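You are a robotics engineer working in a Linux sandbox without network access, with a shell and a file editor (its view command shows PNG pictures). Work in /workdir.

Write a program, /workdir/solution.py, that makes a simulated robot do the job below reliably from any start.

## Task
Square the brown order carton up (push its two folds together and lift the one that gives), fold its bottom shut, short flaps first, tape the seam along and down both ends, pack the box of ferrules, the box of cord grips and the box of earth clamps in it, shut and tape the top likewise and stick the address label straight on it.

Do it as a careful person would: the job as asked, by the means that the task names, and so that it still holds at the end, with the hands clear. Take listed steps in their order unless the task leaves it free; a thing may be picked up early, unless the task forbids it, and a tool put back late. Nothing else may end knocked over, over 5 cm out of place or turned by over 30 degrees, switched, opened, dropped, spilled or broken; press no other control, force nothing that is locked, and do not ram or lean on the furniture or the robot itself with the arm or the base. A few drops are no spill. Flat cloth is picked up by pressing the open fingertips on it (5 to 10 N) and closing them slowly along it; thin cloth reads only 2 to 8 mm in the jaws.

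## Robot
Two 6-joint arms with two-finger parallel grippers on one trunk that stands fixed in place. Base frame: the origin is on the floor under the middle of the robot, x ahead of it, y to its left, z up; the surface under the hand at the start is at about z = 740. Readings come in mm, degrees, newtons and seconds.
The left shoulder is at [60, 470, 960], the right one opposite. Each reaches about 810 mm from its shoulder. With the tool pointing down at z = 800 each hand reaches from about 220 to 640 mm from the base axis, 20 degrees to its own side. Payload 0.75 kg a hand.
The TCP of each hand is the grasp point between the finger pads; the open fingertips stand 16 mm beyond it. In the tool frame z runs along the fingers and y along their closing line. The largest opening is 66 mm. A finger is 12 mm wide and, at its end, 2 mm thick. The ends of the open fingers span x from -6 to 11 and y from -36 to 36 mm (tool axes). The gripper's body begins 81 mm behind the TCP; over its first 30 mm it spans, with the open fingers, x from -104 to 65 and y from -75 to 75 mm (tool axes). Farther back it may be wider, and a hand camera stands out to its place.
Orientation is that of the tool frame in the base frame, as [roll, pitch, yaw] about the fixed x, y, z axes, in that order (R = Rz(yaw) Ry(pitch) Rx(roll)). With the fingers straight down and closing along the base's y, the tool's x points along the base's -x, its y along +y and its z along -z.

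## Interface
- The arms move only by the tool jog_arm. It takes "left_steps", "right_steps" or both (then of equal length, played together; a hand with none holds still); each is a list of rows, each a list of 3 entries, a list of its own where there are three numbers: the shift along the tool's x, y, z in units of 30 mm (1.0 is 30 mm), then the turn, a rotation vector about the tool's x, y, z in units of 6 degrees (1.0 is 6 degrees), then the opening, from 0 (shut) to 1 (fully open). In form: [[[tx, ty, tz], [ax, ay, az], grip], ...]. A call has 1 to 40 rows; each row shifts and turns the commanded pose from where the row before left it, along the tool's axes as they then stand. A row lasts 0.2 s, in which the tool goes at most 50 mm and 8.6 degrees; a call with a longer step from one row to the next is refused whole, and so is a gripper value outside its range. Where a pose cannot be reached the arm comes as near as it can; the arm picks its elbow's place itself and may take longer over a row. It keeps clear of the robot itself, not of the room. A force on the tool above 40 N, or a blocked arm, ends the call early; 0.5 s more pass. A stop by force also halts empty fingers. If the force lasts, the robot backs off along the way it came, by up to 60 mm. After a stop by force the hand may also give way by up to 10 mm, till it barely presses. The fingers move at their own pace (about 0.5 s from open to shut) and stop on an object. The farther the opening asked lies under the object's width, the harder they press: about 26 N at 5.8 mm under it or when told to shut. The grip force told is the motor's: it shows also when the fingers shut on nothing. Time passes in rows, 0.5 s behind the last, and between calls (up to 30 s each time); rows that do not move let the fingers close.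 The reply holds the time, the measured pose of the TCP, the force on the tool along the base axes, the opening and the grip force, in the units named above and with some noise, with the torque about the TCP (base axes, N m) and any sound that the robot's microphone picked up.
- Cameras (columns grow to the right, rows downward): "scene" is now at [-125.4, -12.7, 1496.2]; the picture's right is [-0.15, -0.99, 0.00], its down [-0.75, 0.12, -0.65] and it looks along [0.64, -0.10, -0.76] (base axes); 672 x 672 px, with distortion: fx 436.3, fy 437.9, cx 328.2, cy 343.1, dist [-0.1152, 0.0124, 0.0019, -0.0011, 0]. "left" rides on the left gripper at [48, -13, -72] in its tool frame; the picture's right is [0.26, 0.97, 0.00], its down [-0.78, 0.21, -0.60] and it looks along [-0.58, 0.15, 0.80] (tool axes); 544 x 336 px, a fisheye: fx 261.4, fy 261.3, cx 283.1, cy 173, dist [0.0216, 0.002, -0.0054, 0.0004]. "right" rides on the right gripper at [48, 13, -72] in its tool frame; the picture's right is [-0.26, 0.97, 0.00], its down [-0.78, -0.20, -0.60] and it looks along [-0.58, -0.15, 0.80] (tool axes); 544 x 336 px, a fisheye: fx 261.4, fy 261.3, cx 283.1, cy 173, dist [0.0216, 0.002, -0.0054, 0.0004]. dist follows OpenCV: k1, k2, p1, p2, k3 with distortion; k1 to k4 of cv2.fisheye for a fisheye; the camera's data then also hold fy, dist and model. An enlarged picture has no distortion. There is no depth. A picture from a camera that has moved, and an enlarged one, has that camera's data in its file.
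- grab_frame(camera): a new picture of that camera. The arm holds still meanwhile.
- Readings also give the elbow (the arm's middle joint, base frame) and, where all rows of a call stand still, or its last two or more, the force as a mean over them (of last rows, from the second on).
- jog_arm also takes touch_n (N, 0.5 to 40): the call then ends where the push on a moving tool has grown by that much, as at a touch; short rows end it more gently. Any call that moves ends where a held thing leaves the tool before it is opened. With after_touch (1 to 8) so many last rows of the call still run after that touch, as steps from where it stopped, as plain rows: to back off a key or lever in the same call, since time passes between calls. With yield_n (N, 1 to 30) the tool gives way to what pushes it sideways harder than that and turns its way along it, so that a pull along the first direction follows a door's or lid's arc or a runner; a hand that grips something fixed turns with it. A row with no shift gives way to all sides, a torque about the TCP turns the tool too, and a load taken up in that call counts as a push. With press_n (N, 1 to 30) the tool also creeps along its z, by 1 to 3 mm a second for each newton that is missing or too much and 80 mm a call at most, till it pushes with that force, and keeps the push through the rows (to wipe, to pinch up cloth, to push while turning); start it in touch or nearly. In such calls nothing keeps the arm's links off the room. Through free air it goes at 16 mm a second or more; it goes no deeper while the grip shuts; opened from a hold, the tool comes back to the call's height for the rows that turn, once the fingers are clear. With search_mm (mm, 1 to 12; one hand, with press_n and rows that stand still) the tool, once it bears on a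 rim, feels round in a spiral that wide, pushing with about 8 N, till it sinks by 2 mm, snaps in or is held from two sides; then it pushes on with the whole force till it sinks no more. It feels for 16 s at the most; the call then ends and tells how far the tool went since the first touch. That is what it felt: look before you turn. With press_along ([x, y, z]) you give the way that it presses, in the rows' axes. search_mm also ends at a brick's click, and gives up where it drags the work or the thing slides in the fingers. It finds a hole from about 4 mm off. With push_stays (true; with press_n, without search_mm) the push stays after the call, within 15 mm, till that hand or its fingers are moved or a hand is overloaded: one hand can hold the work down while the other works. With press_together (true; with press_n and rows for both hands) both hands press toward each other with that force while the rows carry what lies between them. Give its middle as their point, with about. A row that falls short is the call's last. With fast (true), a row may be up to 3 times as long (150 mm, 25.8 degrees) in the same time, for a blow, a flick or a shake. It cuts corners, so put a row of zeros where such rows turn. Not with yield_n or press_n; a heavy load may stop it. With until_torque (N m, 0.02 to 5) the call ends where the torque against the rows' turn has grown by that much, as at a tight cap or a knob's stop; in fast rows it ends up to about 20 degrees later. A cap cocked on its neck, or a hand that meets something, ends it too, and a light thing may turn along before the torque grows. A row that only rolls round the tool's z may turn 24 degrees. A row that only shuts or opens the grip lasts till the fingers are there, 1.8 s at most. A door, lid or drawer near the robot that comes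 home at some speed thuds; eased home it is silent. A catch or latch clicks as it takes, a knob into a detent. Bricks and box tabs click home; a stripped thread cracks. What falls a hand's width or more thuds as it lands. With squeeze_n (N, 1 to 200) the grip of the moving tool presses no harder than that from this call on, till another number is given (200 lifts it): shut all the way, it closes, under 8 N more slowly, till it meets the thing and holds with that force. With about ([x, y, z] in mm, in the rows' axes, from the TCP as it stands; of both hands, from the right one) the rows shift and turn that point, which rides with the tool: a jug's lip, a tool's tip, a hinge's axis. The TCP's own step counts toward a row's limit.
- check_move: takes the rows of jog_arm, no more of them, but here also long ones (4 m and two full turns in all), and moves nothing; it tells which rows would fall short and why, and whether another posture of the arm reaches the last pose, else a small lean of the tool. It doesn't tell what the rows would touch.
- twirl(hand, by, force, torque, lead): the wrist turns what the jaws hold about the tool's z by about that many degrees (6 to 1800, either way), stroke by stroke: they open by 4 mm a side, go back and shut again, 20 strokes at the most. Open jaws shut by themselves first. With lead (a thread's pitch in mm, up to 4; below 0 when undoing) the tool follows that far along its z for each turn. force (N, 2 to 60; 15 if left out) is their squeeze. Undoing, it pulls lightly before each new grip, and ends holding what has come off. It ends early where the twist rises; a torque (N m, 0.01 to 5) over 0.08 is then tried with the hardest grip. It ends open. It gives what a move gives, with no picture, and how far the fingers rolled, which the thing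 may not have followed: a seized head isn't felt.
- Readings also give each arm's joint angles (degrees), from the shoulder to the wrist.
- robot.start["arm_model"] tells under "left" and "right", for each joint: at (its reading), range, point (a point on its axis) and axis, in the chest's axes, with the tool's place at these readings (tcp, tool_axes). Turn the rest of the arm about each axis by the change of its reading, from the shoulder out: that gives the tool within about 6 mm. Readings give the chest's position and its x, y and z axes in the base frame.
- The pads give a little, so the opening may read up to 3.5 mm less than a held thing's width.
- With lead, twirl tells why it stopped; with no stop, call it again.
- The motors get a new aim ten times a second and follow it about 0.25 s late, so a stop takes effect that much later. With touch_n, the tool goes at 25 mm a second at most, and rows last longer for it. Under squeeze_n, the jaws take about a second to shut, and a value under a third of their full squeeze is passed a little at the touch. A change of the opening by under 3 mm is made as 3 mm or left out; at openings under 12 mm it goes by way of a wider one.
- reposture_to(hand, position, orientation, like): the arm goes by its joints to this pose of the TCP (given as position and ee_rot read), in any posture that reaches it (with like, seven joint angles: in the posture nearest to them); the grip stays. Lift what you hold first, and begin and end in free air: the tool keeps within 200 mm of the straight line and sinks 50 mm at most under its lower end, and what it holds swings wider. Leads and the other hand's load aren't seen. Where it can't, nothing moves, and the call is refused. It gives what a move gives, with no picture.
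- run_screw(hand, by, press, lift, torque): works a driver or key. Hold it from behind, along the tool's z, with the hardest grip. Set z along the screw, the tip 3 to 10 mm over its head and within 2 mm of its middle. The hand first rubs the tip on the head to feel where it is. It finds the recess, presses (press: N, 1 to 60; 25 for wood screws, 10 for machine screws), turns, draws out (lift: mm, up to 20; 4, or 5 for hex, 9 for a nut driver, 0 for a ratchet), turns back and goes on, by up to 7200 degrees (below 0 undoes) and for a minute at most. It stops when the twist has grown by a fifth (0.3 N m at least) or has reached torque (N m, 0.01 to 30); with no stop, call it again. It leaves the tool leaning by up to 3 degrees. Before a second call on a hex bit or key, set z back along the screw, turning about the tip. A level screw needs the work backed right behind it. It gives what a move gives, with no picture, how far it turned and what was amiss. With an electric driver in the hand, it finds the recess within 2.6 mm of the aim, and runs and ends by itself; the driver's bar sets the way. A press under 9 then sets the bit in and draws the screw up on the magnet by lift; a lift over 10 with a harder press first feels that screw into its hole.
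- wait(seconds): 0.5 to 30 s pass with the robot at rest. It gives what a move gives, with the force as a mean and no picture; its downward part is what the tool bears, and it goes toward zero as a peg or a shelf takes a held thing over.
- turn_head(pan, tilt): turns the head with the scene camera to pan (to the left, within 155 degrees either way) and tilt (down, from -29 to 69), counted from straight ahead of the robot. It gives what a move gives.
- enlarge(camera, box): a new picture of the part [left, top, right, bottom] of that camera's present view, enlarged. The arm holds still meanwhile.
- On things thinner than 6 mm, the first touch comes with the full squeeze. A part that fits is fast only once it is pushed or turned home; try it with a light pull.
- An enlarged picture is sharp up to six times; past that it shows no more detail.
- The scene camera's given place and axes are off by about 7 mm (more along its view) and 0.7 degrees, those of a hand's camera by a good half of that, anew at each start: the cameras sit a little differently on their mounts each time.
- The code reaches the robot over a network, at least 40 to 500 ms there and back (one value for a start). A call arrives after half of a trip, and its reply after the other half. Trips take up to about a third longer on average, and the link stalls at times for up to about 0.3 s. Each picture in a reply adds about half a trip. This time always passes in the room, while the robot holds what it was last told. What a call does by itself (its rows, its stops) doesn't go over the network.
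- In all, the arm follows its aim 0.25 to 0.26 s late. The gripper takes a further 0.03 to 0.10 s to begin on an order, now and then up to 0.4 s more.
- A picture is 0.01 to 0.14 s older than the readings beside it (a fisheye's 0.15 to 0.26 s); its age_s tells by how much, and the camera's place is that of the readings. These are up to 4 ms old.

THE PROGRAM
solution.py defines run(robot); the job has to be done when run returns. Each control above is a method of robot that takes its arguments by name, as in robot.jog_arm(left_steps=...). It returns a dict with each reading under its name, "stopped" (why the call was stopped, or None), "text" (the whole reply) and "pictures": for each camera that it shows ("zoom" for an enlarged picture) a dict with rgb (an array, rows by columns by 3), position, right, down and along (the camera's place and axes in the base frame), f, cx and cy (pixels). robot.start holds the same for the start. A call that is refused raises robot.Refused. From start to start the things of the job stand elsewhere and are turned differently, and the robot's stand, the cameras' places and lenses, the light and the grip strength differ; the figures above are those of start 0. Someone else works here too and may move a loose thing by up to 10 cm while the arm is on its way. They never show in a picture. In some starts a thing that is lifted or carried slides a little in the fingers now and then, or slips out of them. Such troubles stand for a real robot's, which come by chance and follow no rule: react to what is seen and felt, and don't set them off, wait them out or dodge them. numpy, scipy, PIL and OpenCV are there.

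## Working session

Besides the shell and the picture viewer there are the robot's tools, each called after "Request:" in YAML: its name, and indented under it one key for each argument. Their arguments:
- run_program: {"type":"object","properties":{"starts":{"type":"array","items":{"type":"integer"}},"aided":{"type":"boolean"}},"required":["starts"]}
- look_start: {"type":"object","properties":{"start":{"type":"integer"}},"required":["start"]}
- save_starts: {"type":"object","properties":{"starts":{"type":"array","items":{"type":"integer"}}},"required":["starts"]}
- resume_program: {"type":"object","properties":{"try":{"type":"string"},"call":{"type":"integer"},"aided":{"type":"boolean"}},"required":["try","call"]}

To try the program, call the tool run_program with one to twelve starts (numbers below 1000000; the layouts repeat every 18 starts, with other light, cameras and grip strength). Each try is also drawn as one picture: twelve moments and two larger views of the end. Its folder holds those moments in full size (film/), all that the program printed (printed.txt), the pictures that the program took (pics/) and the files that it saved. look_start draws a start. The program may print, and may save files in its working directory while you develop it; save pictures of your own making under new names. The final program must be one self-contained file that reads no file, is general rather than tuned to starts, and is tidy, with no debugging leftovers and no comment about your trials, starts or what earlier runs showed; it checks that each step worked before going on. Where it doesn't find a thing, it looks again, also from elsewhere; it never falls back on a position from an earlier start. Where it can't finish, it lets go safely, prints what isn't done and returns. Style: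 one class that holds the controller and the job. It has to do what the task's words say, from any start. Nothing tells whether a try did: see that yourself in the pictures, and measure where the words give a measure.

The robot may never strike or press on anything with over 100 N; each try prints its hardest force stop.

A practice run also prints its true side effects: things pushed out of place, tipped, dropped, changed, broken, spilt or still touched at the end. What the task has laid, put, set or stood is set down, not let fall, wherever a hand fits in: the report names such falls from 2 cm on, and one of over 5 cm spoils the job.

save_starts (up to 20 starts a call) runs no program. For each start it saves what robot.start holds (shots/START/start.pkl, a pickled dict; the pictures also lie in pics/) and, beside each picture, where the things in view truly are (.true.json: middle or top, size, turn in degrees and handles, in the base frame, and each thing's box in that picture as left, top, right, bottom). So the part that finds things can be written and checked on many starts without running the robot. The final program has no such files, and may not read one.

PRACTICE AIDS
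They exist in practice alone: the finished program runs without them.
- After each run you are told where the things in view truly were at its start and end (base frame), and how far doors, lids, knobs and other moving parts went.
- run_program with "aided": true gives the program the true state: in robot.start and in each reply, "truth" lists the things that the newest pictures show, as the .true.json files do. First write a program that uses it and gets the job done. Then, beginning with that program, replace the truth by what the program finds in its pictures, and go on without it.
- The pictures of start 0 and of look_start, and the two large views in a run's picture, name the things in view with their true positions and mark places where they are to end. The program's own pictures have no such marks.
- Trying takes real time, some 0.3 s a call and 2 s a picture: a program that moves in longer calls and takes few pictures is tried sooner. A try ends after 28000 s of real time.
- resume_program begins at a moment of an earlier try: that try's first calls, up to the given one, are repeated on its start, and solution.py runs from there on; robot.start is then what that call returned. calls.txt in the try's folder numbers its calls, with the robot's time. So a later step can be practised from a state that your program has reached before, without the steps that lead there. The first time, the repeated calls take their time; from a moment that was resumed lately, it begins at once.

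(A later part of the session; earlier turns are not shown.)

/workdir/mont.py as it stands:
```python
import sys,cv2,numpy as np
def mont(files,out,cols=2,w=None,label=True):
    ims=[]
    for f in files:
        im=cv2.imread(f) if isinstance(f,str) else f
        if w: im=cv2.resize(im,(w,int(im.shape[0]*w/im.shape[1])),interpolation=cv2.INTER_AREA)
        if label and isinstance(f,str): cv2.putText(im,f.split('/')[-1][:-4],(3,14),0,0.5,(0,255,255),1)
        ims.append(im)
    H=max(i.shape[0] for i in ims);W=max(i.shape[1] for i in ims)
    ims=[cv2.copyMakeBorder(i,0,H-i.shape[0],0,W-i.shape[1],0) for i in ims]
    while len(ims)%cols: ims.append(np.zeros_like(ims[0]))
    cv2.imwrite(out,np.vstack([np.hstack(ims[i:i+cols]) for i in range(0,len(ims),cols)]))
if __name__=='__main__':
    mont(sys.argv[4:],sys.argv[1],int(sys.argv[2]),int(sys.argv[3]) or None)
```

Request:
resume_program:
  try: "086_start3"
  call: 174
  aided: true

```text
start 3: the program ran to its end; ended at 866 s after 206 calls; force stops 1, the hardest at 41 N; side effects: none; picture: runs/087_start3/film.png
truly, at the start (base frame, mm): brown order carton middle [385.0, -100.0, 742.0], turned -75.0 degrees; box of ferrules middle [299.0, 115.0, 765.0], turned -87.0 degrees; brown order carton inside top [337.0, -113.0, 813.0], turned -75.0 degrees; box of cord grips middle [391.0, 115.0, 766.0], turned -94.0 degrees; box of earth clamps middle [483.0, 115.0, 764.0], turned -88.0 degrees; address label middle [470.0, 266.0, 815.0], turned -87.0 degrees; order tray middle [391.0, 115.0, 745.0], turned -90.0 degrees; brown order carton left bottom flap middle [293.0, -93.0, 748.0], turned to 0.0 degrees (shut 90.0, open 0.0); brown order carton front bottom flap middle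 [297.0, -124.0, 742.0], turned to 0.0 degrees (shut 90.0, open 0.0); brown order carton left wall middle [377.0, -71.0, 748.0], turned to 2.0 degrees (shut 90.0, open 0.0); label feeder middle [503.0, 268.0, 777.0], turned -87.0 degrees; brown order carton left top flap middle [462.0, -48.0, 748.0], turned to 0.0 degrees (shut 90.0, open 0.0); brown order carton back bottom flap middle [333.0, -259.0, 751.0], turned to 0.0 degrees (shut 90.0, open 0.0); brown order carton front top flap middle [473.0, -76.0, 742.0], turned to 0.0 degrees (shut 90.0, open 0.0); brown order carton back wall middle [421.0, -235.0, 751.0], turned to 178.0 degrees (shut 90.0, open 0.0); brown order carton back top flap middle [510.0, -211.0, 751.0], turned to 0.0 degrees (shut 90.0, open 0.0)
truly, at the end (base frame, mm): brown order carton middle [313.0, -11.0, 798.0], turned 0.0 degrees; box of ferrules middle [262.0, -93.0, 768.0], turned -92.0 degrees; brown order carton inside top [313.0, -83.0, 748.0], turned 0.0 degrees; box of cord grips middle [390.0, 118.0, 766.0], turned -95.0 degrees; box of earth clamps middle [483.0, 115.0, 764.0], turned -88.0 degrees; address label middle [470.0, 266.0, 815.0], turned -87.0 degrees; brown order carton back top flap middle [317.0, -156.0, 889.0], turned to -1.3 degrees (shut 90.0, open 0.0); green tape gun middle [500.0, -473.0, 769.0], turned 3.0 degrees; orange work t-shirt middle [573.0, 519.0, 780.0], its own corners (two of the hem, then the upper outer ends) [[451.0, 522.0, 742.0], [582.0, 531.0, 742.0], [475.0, 406.0, 749.0], [488.0, 583.0, 741.0]], the middle of its top edge [688.0, 493.0, 745.0], 14% lying open; label feeder middle [503.0, 268.0, 777.0], turned -87.0 degrees; brown order carton back wall middle [317.0, -155.0, 797.0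], turned to 91.4 degrees (shut 90.0, open 0.0); brown order carton left top flap middle [212.0, -84.0, 885.0], turned to -1.5 degrees (shut 90.0, open 0.0); brown order carton right top flap middle [416.0, -82.0, 885.0], turned to 0.0 degrees (shut 90.0, open 0.0)
truly, parts that move: brown order carton left bottom flap turns from 90 (shut) to 0 (open) degrees: 0 at the start, 0 to 158.5 on the way, 89.9 at the end; brown order carton front bottom flap turns from 90 (shut) to 0 (open) degrees: 0 at the start, -1.4 to 90.5 on the way, 90.3 at the end; brown order carton left wall turns from 90 (shut) to 0 (open) degrees: 2 at the start, 2 to 90.7 on the way, 88.6 at the end; brown order carton left top flap turns from 90 (shut) to 0 (open) degrees: 0 at the start, -1.5 to 0.1 on the way, -1.5 at the end; brown order carton back bottom flap turns from 90 (shut) to 0 (open) degrees: 0 at the start, -0.2 to 90.6 on the way, 89.9 at the end; brown order carton front top flap turns from 90 (shut) to 0 (open) degrees: 0 at the start, -7 to 15.9 on the way, 2.3 at the end; brown order carton back wall turns from 90 (shut) to 0 (open) degrees: 178 at the start, 89.3 to 178 on the way, 91.4 at the end; brown order carton back top flap turns from 90 (shut) to 0 (open) degrees: 0 at the start, -6.2 to 7.1 on the way, -1.3 at the end
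.2 0.3 0.2] w66 F[2 0 3]
   #346 take_box:1428 L [294.9 111.7 790.4] m[-1.5  2.3 -1.1] w66 F[-3  4  3]
   #347 take_box:1429 L [295.8 109.7 790.8] m[-0.6  0.3 -0.8] w66 F[-4  3  1]
   #348 take_box:1430 L [296.9  94.5 771. ] m[-0.1 -0.4  1. ] w66 F[-3  4  3]
   #349 take_box:1431 L [297.2  93.8 770.6] m[ 0.1 -1.1  0.6] w49 F[-2  3  4]
   #350 take_box:1439 L [297.   95.1 839.3] m[-0.1  0.2 -0.7] w49 F[-1  0 -6]
   #351 put_in:1450 L [279.8 -96.7 979.1] m[-0.9  0.3 -0.9] w49 F[-5 10 -2]
   #352 put_in:1455 L [ 260.5 -107.6  833. ] m[ 1.1 -0.   1. ] w49 F[-6 11  1]
   #353 put_in:1456 L [ 258.7 -110.4  788.4] m[ 5.2 -3.   6.4] w49 F[1 2 6]
   #354 put_in:1457 L [ 258.7 -110.4  788.4] m[ 5.2 -3.   6.4] w57 F[-1  2  6]
   #355 put_in:1460 L [283.1 -97.5 983.9] m[ 2.4 -0.6  3.9] w57 F[  7 -11   2]
   in left 48.9 (array([-46.9, -13.5,  29. ]), -92.0, 0)
== packing the ferrules done: call 358 t=819
   #359 upright [304.2 -74.5] yaw -0.1 ang 92 [0 0 0 0] q0.43 f0.80 | err [-6.7  2.5] -1.1 z798 tilt 90 th 88.6 
   #360 cord grips q0.94 [388.6 115.9] (array([-2.4,  0.9]), 0)
   #361 take_box:1426 L [389.5 138.6 831.3] m[-0.9 -1.8  0.3] w66 F[-5  4  1]
   #362 cord grips q0.89 [388.1 115.9] (array([-2.9,  0.9]), 0)
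   #363 take_box:1426 L [392.2 139.8 831.5] m[ 1.7 -0.6  0.4] w66 F[-7  3  0]
   #364 take_box:1426 L [391.8 139.6 831.9] m[ 1.4 -0.8  0.8] w66 F[ 5 -4 -4]
   #365 take_box:1428 L [387.1 117.9 794.8] m[-1.   2.   0.2] w66 F[-5  4  2]
   #366 take_box:1429 L [388.8 116.3 794.5] m[ 0.8  0.4 -0.1] w66 F[-5  4  3]
   #367 take_box:1430 L [386.5 101.7 772.7] m[-0.4  0.3 -0.3] w66 F[-6  4  2]
   #368 take_box:1431 L [389.  100.6 773.3] m[ 2.  -0.8  0.3] w54 F[-2  2  3]
   #369 take_box:1439 L [386.9 102.6 842.6] m[-0.1  1.2 -0.4] w54 F[ 0  0 -6]
   #370 put_in:1450 L [329.  -90.5 981.9] m[-0.2 -1.4  1.9] w54 F[-5  8 -2]
   #371 put_in:1451 L [330.5 -89.7 979.1] m[ 1.3 -0.6 -0.9] w54 F[  7 -12  -1]
   #372 put_in:1455 L [ 347.4 -118.3  872.8] m[ -2.8 -10.7  37.8] w54 F[-11  17  25]
   ! #373 stopped in row 5 (left hand): the force on the tool passed its limit at 41 N (the readings are from after the stop)
   #373 put_in:1456 L [ 348.7 -123.7  877.7] m[0. 0. 0.] w54 F[-2  6  7]
FAILED #373 a hand was stopped [('pack', 1474), ('put_in', 1456), ('move', 403)]
   #373 L [ 348.7 -123.7  877.7] err [0. 0. 0.] [0. 0. 0.] w 53.7 21.5 q [ 64  43  64  -1  37 -31]
   #373 R [ 301.7 -470.9 1057.6] err [ 0.6 -0.9  2.2] [ 0.  -0.6  0.1] w 66.0 0.0 q [  0 -22 110   0  92   0]
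```

```bash
cd /workdir; cut -c1-230 runs/087_start3/printed.txt | head -90
```

```text
resumed 417.8_299_464_307.pkl 417.8_299_464_307 stage 4
   #175 legs [ 381.4 -137. ] yaw 8.2 ang 90 [90 44 92 50] q0.48 f0.69 | err [-4.6  0.3] -0.8 z866 tilt 90 th 88.9 bB45 fB45 lB91 rB87
   #177 legs [ 381.8 -137. ] yaw 8.2 ang 90 [90 44 92 50] q0.48 f0.70 | err [-4.2  0.3] -0.8 z866 tilt 90 th 88.9 bB45 fB45 lB91 rB87
   #185 legs [ 358.5 -151.1] yaw -9.8 ang 90 [90 44 92 50] q0.49 f0.70 | err [-3.7  0.7] -0.8 z866 tilt 90 th 88.7 bB45 fB45 lB91 rB87
   #197 hold [-49.5 -20.  -18.5] 40.4 w 21.9 true tip [-40.9 -20.7 -14.9] lean 39.5 roller err [-1.9  1.6  8.5]
   #198 legs [ 358.5 -150.8] yaw -9.8 ang 90 [90 44 92 48] q0.52 f0.70 | err [-3.7  1.1] -0.8 z866 tilt 90 th 88.7 bB45 fB45 lB91 rB87
   #202 legs [ 357.8 -145. ] yaw -9.6 ang 88 [90 90 90 90] q0.40 f0.63 | err [-4.2  0.8] -0.6 z866 tilt 90 th 88.5 bB90 fB89 lB91 rB92
       err [-4.2  0.8] -0.6 z866 tilt 90 th 88.5 bB90 fB89 lB92 rB9 w 21.9 true tip [-38.4 -21.2 -15.3] lean 39.4 roller err [ 1.9  0.9 11.2] F [13.4, 4.1, -1.6]
   #208 roll (122, -52, 93, 0, 0) miss [-0.7  0.3 -1.1] drift [0. 0. 0.] dq [-0.   0.4 -0.3  0.1  0.3  0.2] 
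       err [-4.2  1.8] -0.6 z866 tilt 90 th 88.5 bB90 fB89 lB92 rB9 w 22.5 true tip [-39.5 -22.4 -15.6] lean 39.7 roller err [14.6 -0.3  7.4] F [14.1, 1.6, -3.9]
   #210 roll (115.5, -52, 93, -4.3, 0) miss [-10.   -0.6  -2.2] drift [0. 0. 0.] dq [-0.2  0.2  0.4  0.4  0.8  1.3] 
       err [-4.2  1.8] -0.6 z866 tilt 90 th 88.5 bB90 fB89 lB92 rB9 w 23.1 true tip [-41.2 -21.1 -16.6] lean 38.3 roller err [20.  -8.3  5.1] F [15.9, 2.1, -3.3]
   #212 roll (115.5, -52, 93, -4.3, 0) miss [-7.7 -1.2 -0.7] drift [-7.6  2.9  0. ] dq [-0.4  0.4 -0.2  0.3  1.1  1.5] rip
       err [-4.2  1.8] -0.6 z866 tilt 90 th 88.5 bB90 fB89 lB92 rB9 w 23.7 true tip [-41.3 -20.2 -17.4] lean 38.2 roller err [ 27.4 -11.3   4.1] F [15.9, 2.3, -2.4]
   #214 roll (115.5, -52, 93, -4.3, 0) miss [-6.9 -1.7 -0.7] drift [-14.7   5.8   0. ] dq [-0.4  0.4 -0.2  0.2  1.   1.5] 
       err [-4.2  1.8] -0.6 z866 tilt 90 th 88.5 bB90 fB89 lB92 rB9 w 24.0 true tip [-41.4 -21.7 -16.8] lean 38.2 roller err [30.  -9.8  3.9] F [4.1, -1.4, -8.1]
   #216 roll (115.5, -16, 93, -4.3, 0) miss [-7.1 -1.2 -1.1] drift [-16.    8.8   0. ] dq [-0.2  0.3 -0.1  0.   0.8  1.5] rip
   ! #217 heard: rip, rip
       err [-4.3  2.8] -0.6 z866 tilt 90 th 88.6 bB90 fB89 fT3 lB92 w 21.9 true tip [-42.3 -20.7 -17.4] lean 40.2 roller err [ 4.7 -0.5  7.2] F [8.1, 4.7, 3.0]
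   #218 roll (92, 12, 82, 0, 6) miss [-4.4 -3.  -9.1] drift [-16.    8.8   0. ] dq [-0.   0.5  0.6 -0.   0.4 -0.3] rip, rip
       err [-4.3  2.8] -0.6 z866 tilt 90 th 88.6 bB90 fB89 fT3 lB92 w 21.9 true tip [-42.7 -21.2 -17. ] lean 39.9 roller err [ 4.5 -0.3  6.9] F [8.7, 3.7, 5.1]
   #220 roll (90, 12, 82, 0, 7) miss [-2.7 -3.1 -8.9] drift [-16.    8.8   0. ] dq [-0.1  0.3  0.9  0.  -0.1 -0.3] 
       err [-4.3  2.8] -0.6 z866 tilt 90 th 88.6 bB90 fB90 fT3 lB92 w 21.9 true tip [-41.7 -21.5 -16.5] lean 40.1 roller err [3.2 1.6 7.8] F [-0.3, -1.1, 7.5]
   #222 roll (90, 12, 82, 0, 7) miss [-2.8 -1.7 -3.5] drift [-15.6  11.2  -8. ] dq [-0.4  0.1  0.5  0.5  0.2  0.1] 
       err [-4.3  2.8] -0.6 z866 tilt 90 th 88.6 bB90 fB90 fT3 lB92 w 21.9 true tip [-42.6 -20.1 -17. ] lean 39.3 roller err [ 3.8 -3.5  7.2] F [1.0, -1.8, 11.0]
   #224 roll (90, 12, 82, 0, 7) miss [-1.9 -1.3  0.4] drift [-15.3  12.7 -11.5] dq [-0.6 -0.1  0.1  0.6  0.4  0.3] 
   ! #225 heard: rip, rip
       err [-3.3  2.8] -0.6 z866 tilt 90 th 88.6 bB91 fB90 lB93 rB9 w 21.9 true tip [-42.4 -20.7 -16.8] lean 39.4 roller err [ 2.2 -1.7  7.5] F [5.5, 2.8, 8.5]
   #226 roll (16, 12, 78, -1, 7) miss [-1.3 -2.7 -0. ] drift [-15.2  13.8 -11.1] dq [-0.3 -0.2  0.1 -0.2  0.2  0.7] rip, rip
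       err [-3.3  3.8] -0.6 z866 tilt 90 th 88.6 bB91 fB90 lB93 rB9 w 21.9 true tip [-42.9 -21.  -17.6] lean 39.6 roller err [ 2.9 -2.7  7.2] F [-5.6, -3.5, -9.6]
   #228 roll (24, 65, 78, 0, 0) miss [ 2.   1.4 -2.8] drift [-15.2  13.8 -11.1] dq [-0.1  0.6 -0.2  0.2 -0.1 -0.4] 
       err [-3.3  2.8] -0.6 z866 tilt 90 th 88.6 bB90 fB90 lB93 rB9 w 21.9 true tip [-46.3 -19.3 -17.3] lean 25.8 roller err [-19.5 -42.7   5.3] F [-0.6, 0.0, 0.5]
   #235 roll (40, 20, 24, 0, 0) miss [-1.8  2.1 -0.1] drift [0. 0. 0.] dq [ 0.4  0.2 -0.2  0.2 -0.  -0.3] 
       err [-3.3  3.8] -0.6 z866 tilt 90 th 88.6 bB90 fB90 lB93 rB9 w 21.9 true tip [-46.4 -18.5 -17.2] lean 26.0 roller err [-17.8 -42.3   7.2] F [-0.1, 2.2, 2.9]
   #237 roll (40, 12, 24, 0, 5) miss [-4.5 -0.3 -7. ] drift [0. 0. 0.] dq [ 0.5  0.2  0.4  0.3 -0.   0.8] 
       err [-3.3  3.8] -0.6 z866 tilt 90 th 88.6 bB90 fB90 lB93 rB9 w 21.9 true tip [-46.3 -18.  -17. ] lean 25.3 roller err [-18.1 -44.8   9.2] F [-0.2, 1.4, 5.0]
   #239 roll (40, 12, 24, 0, 5) miss [-2.2 -0.4 -2.3] drift [ 0.1  0.7 -7. ] dq [ 0.4 -0.   0.4  0.2  0.1 -0.5] 
       err [-3.3  2.8] -0.6 z866 tilt 90 th 88.6 bB90 fB90 lB93 rB9 w 21.9 true tip [-47.5 -19.6 -17.2] lean 23.9 roller err [-23.2 -48.5   2.4] F [-0.4, 0.1, -1.8]
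   #241 roll (-119, -12, 17, 0, 0) miss [ 2.3 -0.4  2.5] drift [ 0.2  1.2 -9.3] dq [-0.2 -0.   0.2 -0.4 -0.2 -0.1] 
       err [-3.3  2.8] -0.6 z866 tilt 90 th 88.6 bB90 fB90 lB93 rB9 w 21.9 true tip [-47.  -18.7 -17.1] lean 24.0 roller err [-25.2 -46.9   1.7] F [-1.8, 6.1, -8.1]
   #243 roll (-115.5, -12, 17, 5.3, 0) miss [ 14.3 -12.1   9.5] drift [ 0.2  1.2 -9.3] dq [-1.2 -0.1  0.7 -0.  -1.1 -2.3] 
       err [-3.3  2.8] -0.6 z866 tilt 90 th 88.6 bB90 fB90 lB93 rB9 w 21.9 true tip [-47.1 -19.2 -16.8] lean 22.7 roller err [-26.8 -50.5   1. ] F [-3.3, -1.0, -6.1]
   #245 roll (-115.5, -12, 17, 5.3, 0) miss [ 9.7 -7.9  8.9] drift [ 9.2  6.5 -9.3] dq [-0.6 -0.2  0.9 -0.4 -0.8 -2. ] 
       err [-3.3  2.8] -0.6 z866 tilt 90 th 88.6 bB90 fB90 lB93 rB9 w 21.9 true tip [-46.7 -19.3 -16.9] lean 19.7 roller err [-31.7 -58.2   1.4] F [-9.2, 7.1, -6.1]
   #247 roll (-115.5, -12, 17, 5.3, 0) miss [ 5.8 -3.7  9.3] drift [17.8  9.4 -9.3] dq [-0.1 -0.1  0.6 -0.6 -0.8 -1.8] 
       err [-2.3 14.8] -0.6 z866 tilt 90 th 88.6 bB90 fB90 fT-7 lB9 w 22.5 true tip [-47.8 -18.5 -16.9] lean 13.2 roller err [-36.6 -78.3  19.9] F [-5.3, 4.1, 4.3]
   #249 roll (-115.5, -50, 20, 5.3, 1) miss [ 8.8  1.  26.9] drift [16.  10.2 -9.3] dq [ 0.4 -0.1  0.4 -1.5 -1.2 -6.8] 
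       err [-2.3 10.8] -0.6 z866 tilt 90 th 88.6 bB90 fB90 fT-4 lB9 w 22.2 true tip [-48.5 -20.1 -16.8] lean 14.9 roller err [-40.2 -72.1   4.1] F [-0.3, 1.5, -8.2]
   #251 roll (-150, 40, 22, 0, 0) miss [1.2 1.  3.1] drift [16.  10.2 -9.3] dq [-0.1 -0.3  0.  -0.5 -0.1  0.2] 
   #255 legs [ 357.4 -152.2] yaw -9.4 ang 88 [90 40 90 90] q0.37 f0.65 | err [-3.7  1.6] -0.4 z866 tilt 90 th 88.6 bB90 fB90 lB92 rB91
   tape (True, False) {'far end': True, 'far half': False, 'near half': False}
   #258 hold [-54.  -20.  -13.5] 16.8 w 21.9 true tip [-46.8 -20.3 -14.9] lean 17.5 roller err [-0.8  4.4  5.5]
   #259 legs [ 357.4 -152.2] yaw -9.6 ang 88 [90 40 90 90] q0.37 f0.65 | err [-3.7  1.6] -0.6 z866 tilt 90 th 88.6 bB90 fB90 lB92 rB91
       err [-3.7  0.6] -0.6 z866 tilt 90 th 88.6 bB90 fB90 lB92 rB9 w 21.9 true tip [-48.4 -17.2 -19.4] lean 17.9 roller err [-6.8 -1.3 -1.1] F [0.5, 0.5, 0.5]
   #268 roll (40, 20, 24, 0, 0) miss [-1.   1.1 -1.8] drift [0. 0. 0.] dq [-0.1  0.1  0.  -0.3 -0.3  0.9] 
       err [-3.7  0.6] -0.6 z866 tilt 90 th 88.6 bB90 fB90 lB92 rB9 w 22.2 true tip [-47.8 -17.8 -18.9] lean 18.1 roller err [-0.7 -0.8  8.9] F [0.0, 1.0, 4.8]
   #270 roll (40, 12, 24, 0, 5) miss [ -4.   -5.8 -10.2] drift [0. 0. 0.] dq [-0.4 -0.4  1.  -0.5  0.1  1.7] rip
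       err [-3.7  0.6] -0.6 z866 tilt 90 th 88.6 bB90 fB90 lB92 rB9 w 22.8 true tip [-48.4 -17.9 -18.6] lean 17.2 roller err [ 3.7 -4.4 16.7] F [0.7, -1.0, 6.0]
   #272 roll (40, 12, 24, 0, 5) miss [ -5.3  -4.7 -11. ] drift [ 0.7  4.4 -8. ] dq [-0.  -0.2  1.  -0.  -0.   1.4] rip
       err [-3.7  0.6] -0.6 z866 tilt 90 th 88.6 bB90 fB90 lB92 rB9 w 23.7 true tip [-49.7 -18.1 -18.7] lean 16.0 roller err [ 8.7 -9.4 25.7] F [-0.1, -0.3, 5.1]
   #274 roll (40, 12, 24, 0, 5) miss [ -5.4  -2.9 -10.6] drift [  1.4   8.2 -16. ] dq [-0.2 -0.   0.9 -1.  -0.1  2. ] 
   ! #275 heard: rip, rip, rip, rip
       err [-3.7  0.6] -0.6 z866 tilt 90 th 88.6 bB90 fB90 lB92 rB9 w 22.2 true tip [-50.4 -19.6 -18.9] lean 16.1 roller err [-9.5 -5.5 -8.3] F [0.3, -1.2, 0.6]
   #276 roll (-119, -12, 17, 0, 0) miss [2.8 1.4 0. ] drift [  1.8  10.8 -16. ] dq [-0.9 -0.1  0.4 -1.4  0.   0.9] rip, rip, rip, rip
       err [-3.7  0.6] -0.6 z866 tilt 90 th 88.6 bB90 fB90 lB92 rB9 w 22.2 true tip [-50.9 -19.  -19.2] lean 15.8 roller err [-8.3 -7.2 -6.9] F [-6.0, 6.2, -9.1]
   #278 roll (-115.5, -12, 17, 6, 0) miss [11.3 -6.3  4.6] drift [  1.8  10.8 -16. ] dq [-1.5 -0.1  0.8 -0.8 -0.5 -0.8] 
       err [-3.7  0.6] -0.6 z866 tilt 90 th 88.6 bB90 fB90 lB92 rB9 w 22.8 true tip [-50.6 -18.7 -19. ] lean 14.5 roller err [-12.7 -10.4 -13. ] F [-8.1, 5.5, -9.1]
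   #280 roll (-115.5, -12, 17, 6, 0) miss [ 7.4 -2.7  6.1] drift [ 10.2  12.4 -16. ] dq [-1.  -0.3  0.9 -1.4 -0.3 -0.9] rip
       err [-3.7  0.6] -0.6 z866 tilt 90 th 88.6 bB90 fB90 lB92 rB9 w 22.8 true tip [-50.5 -18.7 -19. ] lean 14.0 roller err [-15.3 -11.3 -17.2] F [-10.5, 6.1, -8.0]
   #282 roll (-115.5, -12, 17, 6, 0) miss [1.6 0.8 7.8] drift [ 18.   12.2 -16. ] dq [ 0.  -0.4  0.9 -1.5 -0.6 -0.9] 
       err [-3.7  0.6] -0.6 z866 tilt 90 th 88.6 bB90 fB90 lB92 rB9 w 23.1 true tip [-49.6 -18.9 -19.2] lean 14.6 roller err [-18.3  -9.  -18. ] F [-6.3, 2.1, 1.5]
   #284 roll (-115.5, -50, 20, 6, 1) miss [ 6.6 -4.3  3.2] drift [ 16.   11.2 -16. ] dq [-0.8 -0.1  0.9 -1.  -0.3 -0.7] rip
       err [-3.7  0.6] -0.6 z866 tilt 90 th 88.6 bB90 fB90 lB92 rB9 w 23.4 true tip [-50.6 -19.6 -19.4] lean 15.0 roller err [-18.8  -7.4 -18.3] F [-1.1, 1.5, -9.5]
   #286 roll (-150, 40, 22, 0, 0) miss [ 1.4  2.  -0.5] drift [ 16.   11.2 -16. ] dq [-0.5 -0.1  0.4 -1.4 -0.1  1.6] 
   #291 legs [ 358.1 -152.2] yaw -9.6 ang 88 [90 40 90 52] q0.38 f0.66 | err [-2.9  0.6] -0.6 z866 tilt 90 th 88.6 bB90 fB90 lB92 rB91
   tape (True, True) {'far end': True, 'far half': True, 'near half': False}
== taping its bottom done: call 299 t=669
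   #300 legs [ 358.1 -152.2] yaw -9.6 ang 88 [90 40 90 52] q0.38 f0.66 | err [-2.9  0.6] -0.6 z866 tilt 90 th 88.6 bB90 fB90 lB92 rB91
   #301 quarter_:1357 L [322.5 -40.8 878. ] m[1.4 0.2 2.5] w0 F[-5  4  4] R [ 287.4 -246.5  876.2] m[ 0.8 -1.4  0.7] w0 F[3 0 2]
   #302 legs [ 358.1 -151.9] yaw -9.6 ang 88 [90 40 90 52] q0.31 f0.60 | err [-2.9  1. ] -0.6 z866 tilt 90 th 88.6 bB90 fB90 lB92 rB91
   #303 quarter_:1357 L [322.4 -40.7 874.5] m[ 1.3  0.3 -1. ] w0 F[0 0 2]
   #304 quarter_:1357 L [318.4 -60.3 866.3] m[0.7 0.1 0.8] w0 F[-5  4  3] R [ 288.9 -225.8  866.9] m[-1.1 -0.7  1.4] w0 F[-3 -1  5]
   #305 quarter_:1357 R [ 290.2 -225.4  865.3] m[ 0.2 -0.3 -0.2] w0 F[-2 -1  3]
   #306 quarter_:1357 L [322.5 -70.8 868.9] m[6.7 0.9 3.4] w0 F[-1 14  2] R [ 297.3 -217.1  868. ] m[ 5.4 -3.3  2.5] w0 F[ -3 -11  -4]
   #308 quarter_:1357 L [375.9 -75.3 904.5] m[5.9 0.8 8.5] w0 F[-6 14  6] R [ 374.6 -223.9  898.6] m[ 4.6 -3.8  2.6] w0 F[ -6 -11   7]
   #309 quarter_:1357 L [370.9 -62.1 899.4] m[0.9 0.6 1.4] w0 F[ 6 -6 -6] R [ 368.4 -233.   898.3] m[-1.6  0.6  0.3] w0 F[ 5  0 -6]
   #310 quarter_:1357 L [371.3 -40.3 958.4] m[ 1.3 -0.7  2.4] w0 F[ 6 -5 -6] R [ 368.3 -254.2  955.3] m[-1.7  2.5 -0.7] w0 F[ 6  1 -6]
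   #311 quarter_:1357 L [ 299.9  469.8 1055.5] m[-1.2 -0.2  0.1] w66 F[4 0 2] R [ 302.  -470.8 1054.8] m[ 0.9 -0.8 -0.6] w66 F[ 2  0 -3]
   #312 side [ 371.5 -148.5] yaw 0.4 ang 89 [0 0 0 0] q0.34 f0.66 | err [-2.5  0.5] nan z844 tilt 91 th 88.6 bB90 fB90 rB90
   #313 quarter_:1357 L [314.8 -46.3 871.9] m[-1.  -0.9 -0.1] w0 F[-4  4  4] R [ 314.6 -252.3  874.6] m[-2.5  0.1  2.6] w0 F[2 2 3]
```

View /workdir/runs/087_start3/film.png

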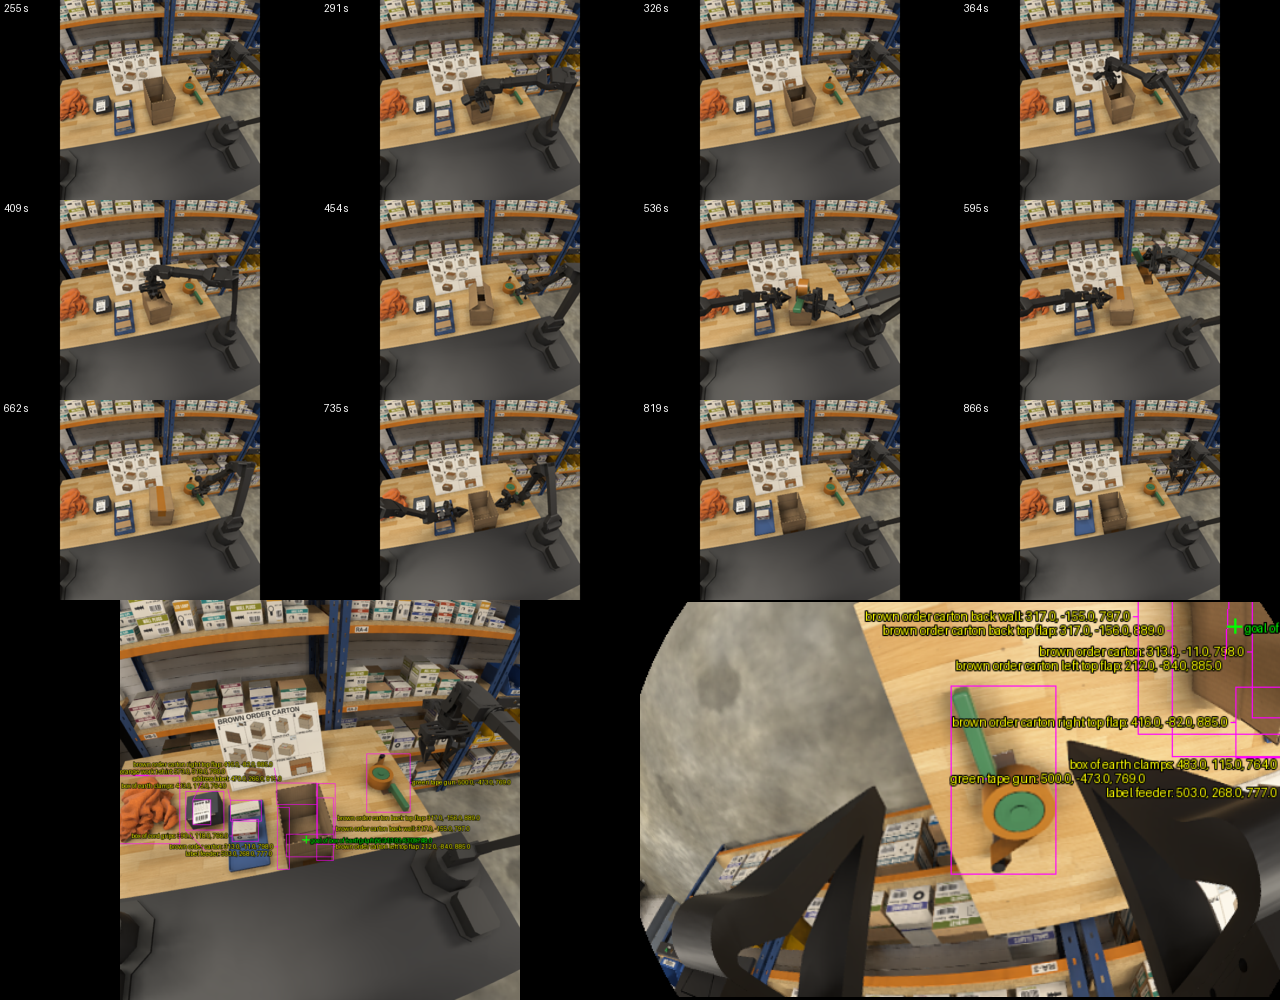

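```bash
cd /workdir; ls runs/087_start3 | tr '\n' ' '; ls runs/087_start3/pics | tail -20 | tr '\n' ' '; for r in runs/06[1-9]_start3 runs/017*; do echo $r $(ls $r/pics 2>/dev/null | grep right.png | tr '\n' ' '); done; cut -c1-200 runs/087_start3/printed.txt | sed -n '91,112p'
```

```text
calls.txt film film.png fit0175.jpg fit0177.jpg fit0185.jpg fit0197.jpg fit0198.jpg fit0202.jpg fit0255.jpg fit0258.jpg fit0259.jpg fit0291.jpg fit0300.jpg fit0302.jpg fit0312.jpg fit0314.jpg fit0326.jpg fit0328.jpg fit0329.jpg fit0331.jpg fit0340.jpg fit0359.jpg pics printed.txt solution.py 380_zoom.json 380_zoom.png 381_zoom.json 381_zoom.png 383_zoom.json 383_zoom.png 393_zoom.json 393_zoom.png 394_zoom.json 394_zoom.png 396_zoom.json 396_zoom.png 410_zoom.json 410_zoom.png 413_zoom.json 413_zoom.png 414_zoom.json 414_zoom.png 416_zoom.json 416_zoom.png runs/061_start3
runs/062_start3
runs/063_start3
runs/064_start3
runs/065_start3
runs/066_start3
runs/067_start3
runs/068_start3
runs/069_start3
runs/017_start0 000_right.png
runs/017_start3 000_right.png
   #314 side [ 371.5 -147.8] yaw 0.8 ang 88 [0 0 0 0] q0.29 f0.62 | err [-2.5  1.2] nan z844 tilt 91 th 88.6 bB90 fB90 rB90
   #315 quarter_:1357 R [ 317.1 -252.3  871.9] m[-0.   0.1 -0.1] w0 F[-4 -1  4]
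   #316 quarter_:1357 L [317.2 -66.2 865.1] m[ 1.8 -1.2  3.1] w0 F[-4  6  5] R [ 318.6 -232.5  860.9] m[ 1.  -0.5 -1.1] w0 F[-3 -2  4]
   #317 quarter_:1357 L [316.7 -66.1 864.5] m[ 1.3 -1.1  2.5] w0 F[ 1 -2  2]
   #318 quarter_:1357 L [314.3 -64.7 861.8] m[-1.1  0.3 -0.2] w0 F[ 1 -2  2]
   #319 quarter_:1357 R [ 318.1 -232.5  863.5] m[ 0.5 -0.6  1.5] w0 F[ 4  0 -7]
   #320 quarter_:1357 L [319.3 -75.4 864.3] m[3.8 1.1 2.3] w0 F[-7 16  5] R [ 322.5 -223.9  865.7] m[ 5.1 -3.4  3.7] w0 F[ -1 -11  -5]
   #322 quarter_:1357 L [326.9 -76.  858.1] m[-0.1  0.2  4.1] w0 F[-5 15  6] R [ 331.5 -224.4  855.7] m[ 4.5 -4.3  1.7] w0 F[-3 -8  5]
   #323 quarter_:1357 L [327.2 -61.9 858.4] m[0.2 0.7 2.4] w0 F[ 3 -5 -7] R [ 325.6 -233.4  857.3] m[-1.4  0.2  1.3] w0 F[ 3  2 -7]
   #324 quarter_:1357 L [326.3 -39.8 912.5] m[-0.7 -0.2 -1.5] w0 F[ 4 -5 -7] R [ 326.8 -256.2  916.2] m[-0.2  0.4  2.2] w0 F[ 5  1 -6]
   #325 quarter_:1357 L [ 301.9  469.3 1057.2] m[ 0.8 -0.7  1.8] w66 F[ 2  0 -2] R [ 301.  -471.8 1054.7] m[-0.1 -1.8 -0.8] w66 F[ 1  0 -3]
   #326 upright [ 304.1 -148.5] yaw -0.2 ang 92 [0 0 0 0] q0.43 f0.79 | err [-6.6  2.5] -0.2 z797 tilt 90 th 88.6 bB90
== turning it over done: call 327 t=747
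   #328 upright [ 304.1 -148.5] yaw -0.2 ang 92 [0 0 0 0] q0.42 f0.79 | err [-6.6  2.5] -0.2 z797 tilt 90 th 88.6 bB90
   #329 upright [ 304.1 -148.5] yaw -0.2 ang 92 [0 0 0 0] q0.42 f0.79 | err [-6.6  2.5] -0.2 z797 tilt 90 th 88.6 bB90
   #331 upright [ 304.1 -148.5] yaw -0.2 ang 92 [0 0 0 0] q0.42 f0.74 | err [-6.6  2.5] -0.2 z797 tilt 90 th 88.6 bB90 fB90 lB90 rB90
   #340 upright [306.1 -75.5] yaw -1.2 ang 92 [0 0 0 0] q0.44 f0.79 | err [-6.6  2.5] -1.2 z797 tilt 90 th 88.6 
   #341 ferrules q0.93 [296.1 116.9] (array([-2.9,  1.9]), 0)
   #342 take_box:1426 L [295.5 132.  828.7] m[ 0.2 -2.   0.6] w66 F[ 1 -1  2]
   #343 ferrules q0.79 [296.1 116.9] (array([-2.9,  1.9]), 0)
   #344 take_box:1426 L [297.  134.2 829.5] m[1.7 0.2 1.5] w66 F[ 4 -4 -4]
   #345 take_box:1426 L [295.5 134.3 828.2] m[0.2 0.3 0.2] w66 F[2 0 3]
```

```bash
cd /workdir; python3 mont.py /tmp/m.png 3 450 runs/087_start3/fit0197.jpg runs/087_start3/fit0255.jpg runs/087_start3/fit0291.jpg runs/087_start3/fit0312.jpg runs/087_start3/fit0326.jpg runs/087_start3/fit0359.jpg; ls runs/0*/pics/*right.png | tr '\n' ' ' | cut -c1-1500
```

```text
runs/002_start0/pics/000_right.png runs/003_start0/pics/000_right.png runs/003_start0/pics/006_right.png runs/003_start0/pics/010_right.png runs/003_start0/pics/014_right.png runs/003_start0/pics/017_right.png runs/003_start0/pics/021_right.png runs/004_start9/pics/000_right.png runs/006_start9/pics/000_right.png runs/006_start9/pics/006_right.png runs/006_start9/pics/011_right.png runs/006_start9/pics/015_right.png runs/006_start9/pics/020_right.png runs/007_start9/pics/000_right.png runs/007_start9/pics/008_right.png runs/007_start9/pics/013_right.png runs/007_start9/pics/018_right.png runs/007_start9/pics/022_right.png runs/008_start9/pics/000_right.png runs/009_start9/pics/000_right.png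 runs/009_start9/pics/013_right.png runs/009_start9/pics/030_right.png runs/009_start9/pics/047_right.png runs/011_start3/pics/000_right.png runs/011_start3/pics/013_right.png runs/014_start0/pics/000_right.png runs/015_start0/pics/000_right.png runs/015_start0/pics/002_right.png runs/015_start0/pics/007_right.png runs/015_start0/pics/013_right.png runs/017_start0/pics/000_right.png runs/017_start3/pics/000_right.png runs/027_start3/pics/000_right.png runs/032_start3/pics/000_right.png runs/057_start3/pics/236_right.png runs/057_start3/pics/239_right.png runs/057_start3/pics/241_right.png runs/057_start3/pics/243_right.png runs/057_start3/pics/247_right.png runs/075_start3/pics/000_right.png runs/077_start0/pics/000_right.png runs/077_start0/pics/099_right.png runs/077_start0/pics/101_right
```

View /tmp/m.png

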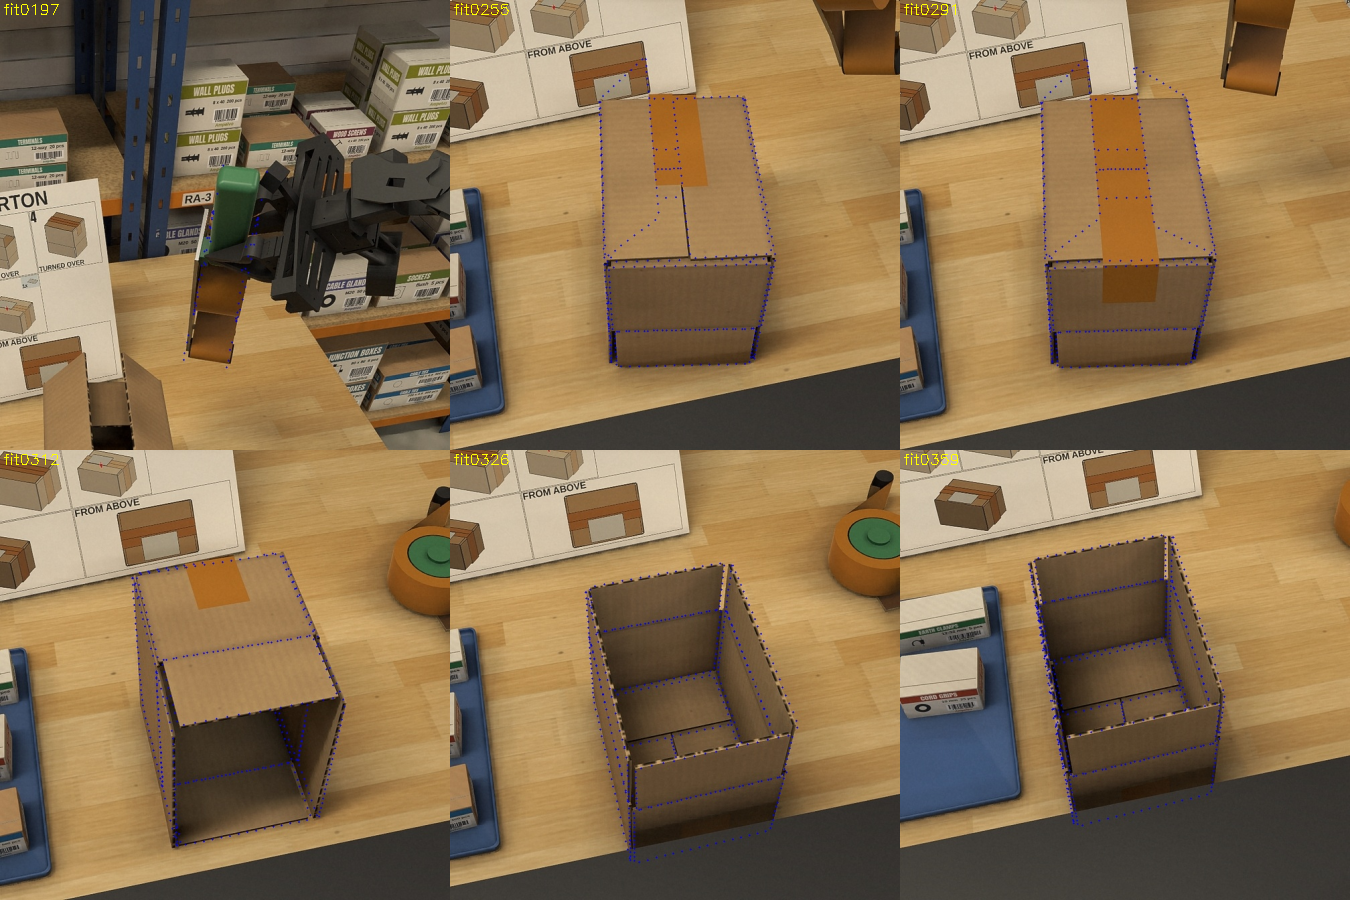

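```bash
cd /workdir; python3 mont.py /tmp/m.png 2 600 runs/057_start3/pics/239_right.png runs/057_start3/pics/241_right.png runs/057_start3/pics/243_right.png runs/057_start3/pics/247_right.png
```

```text
(no output)
```

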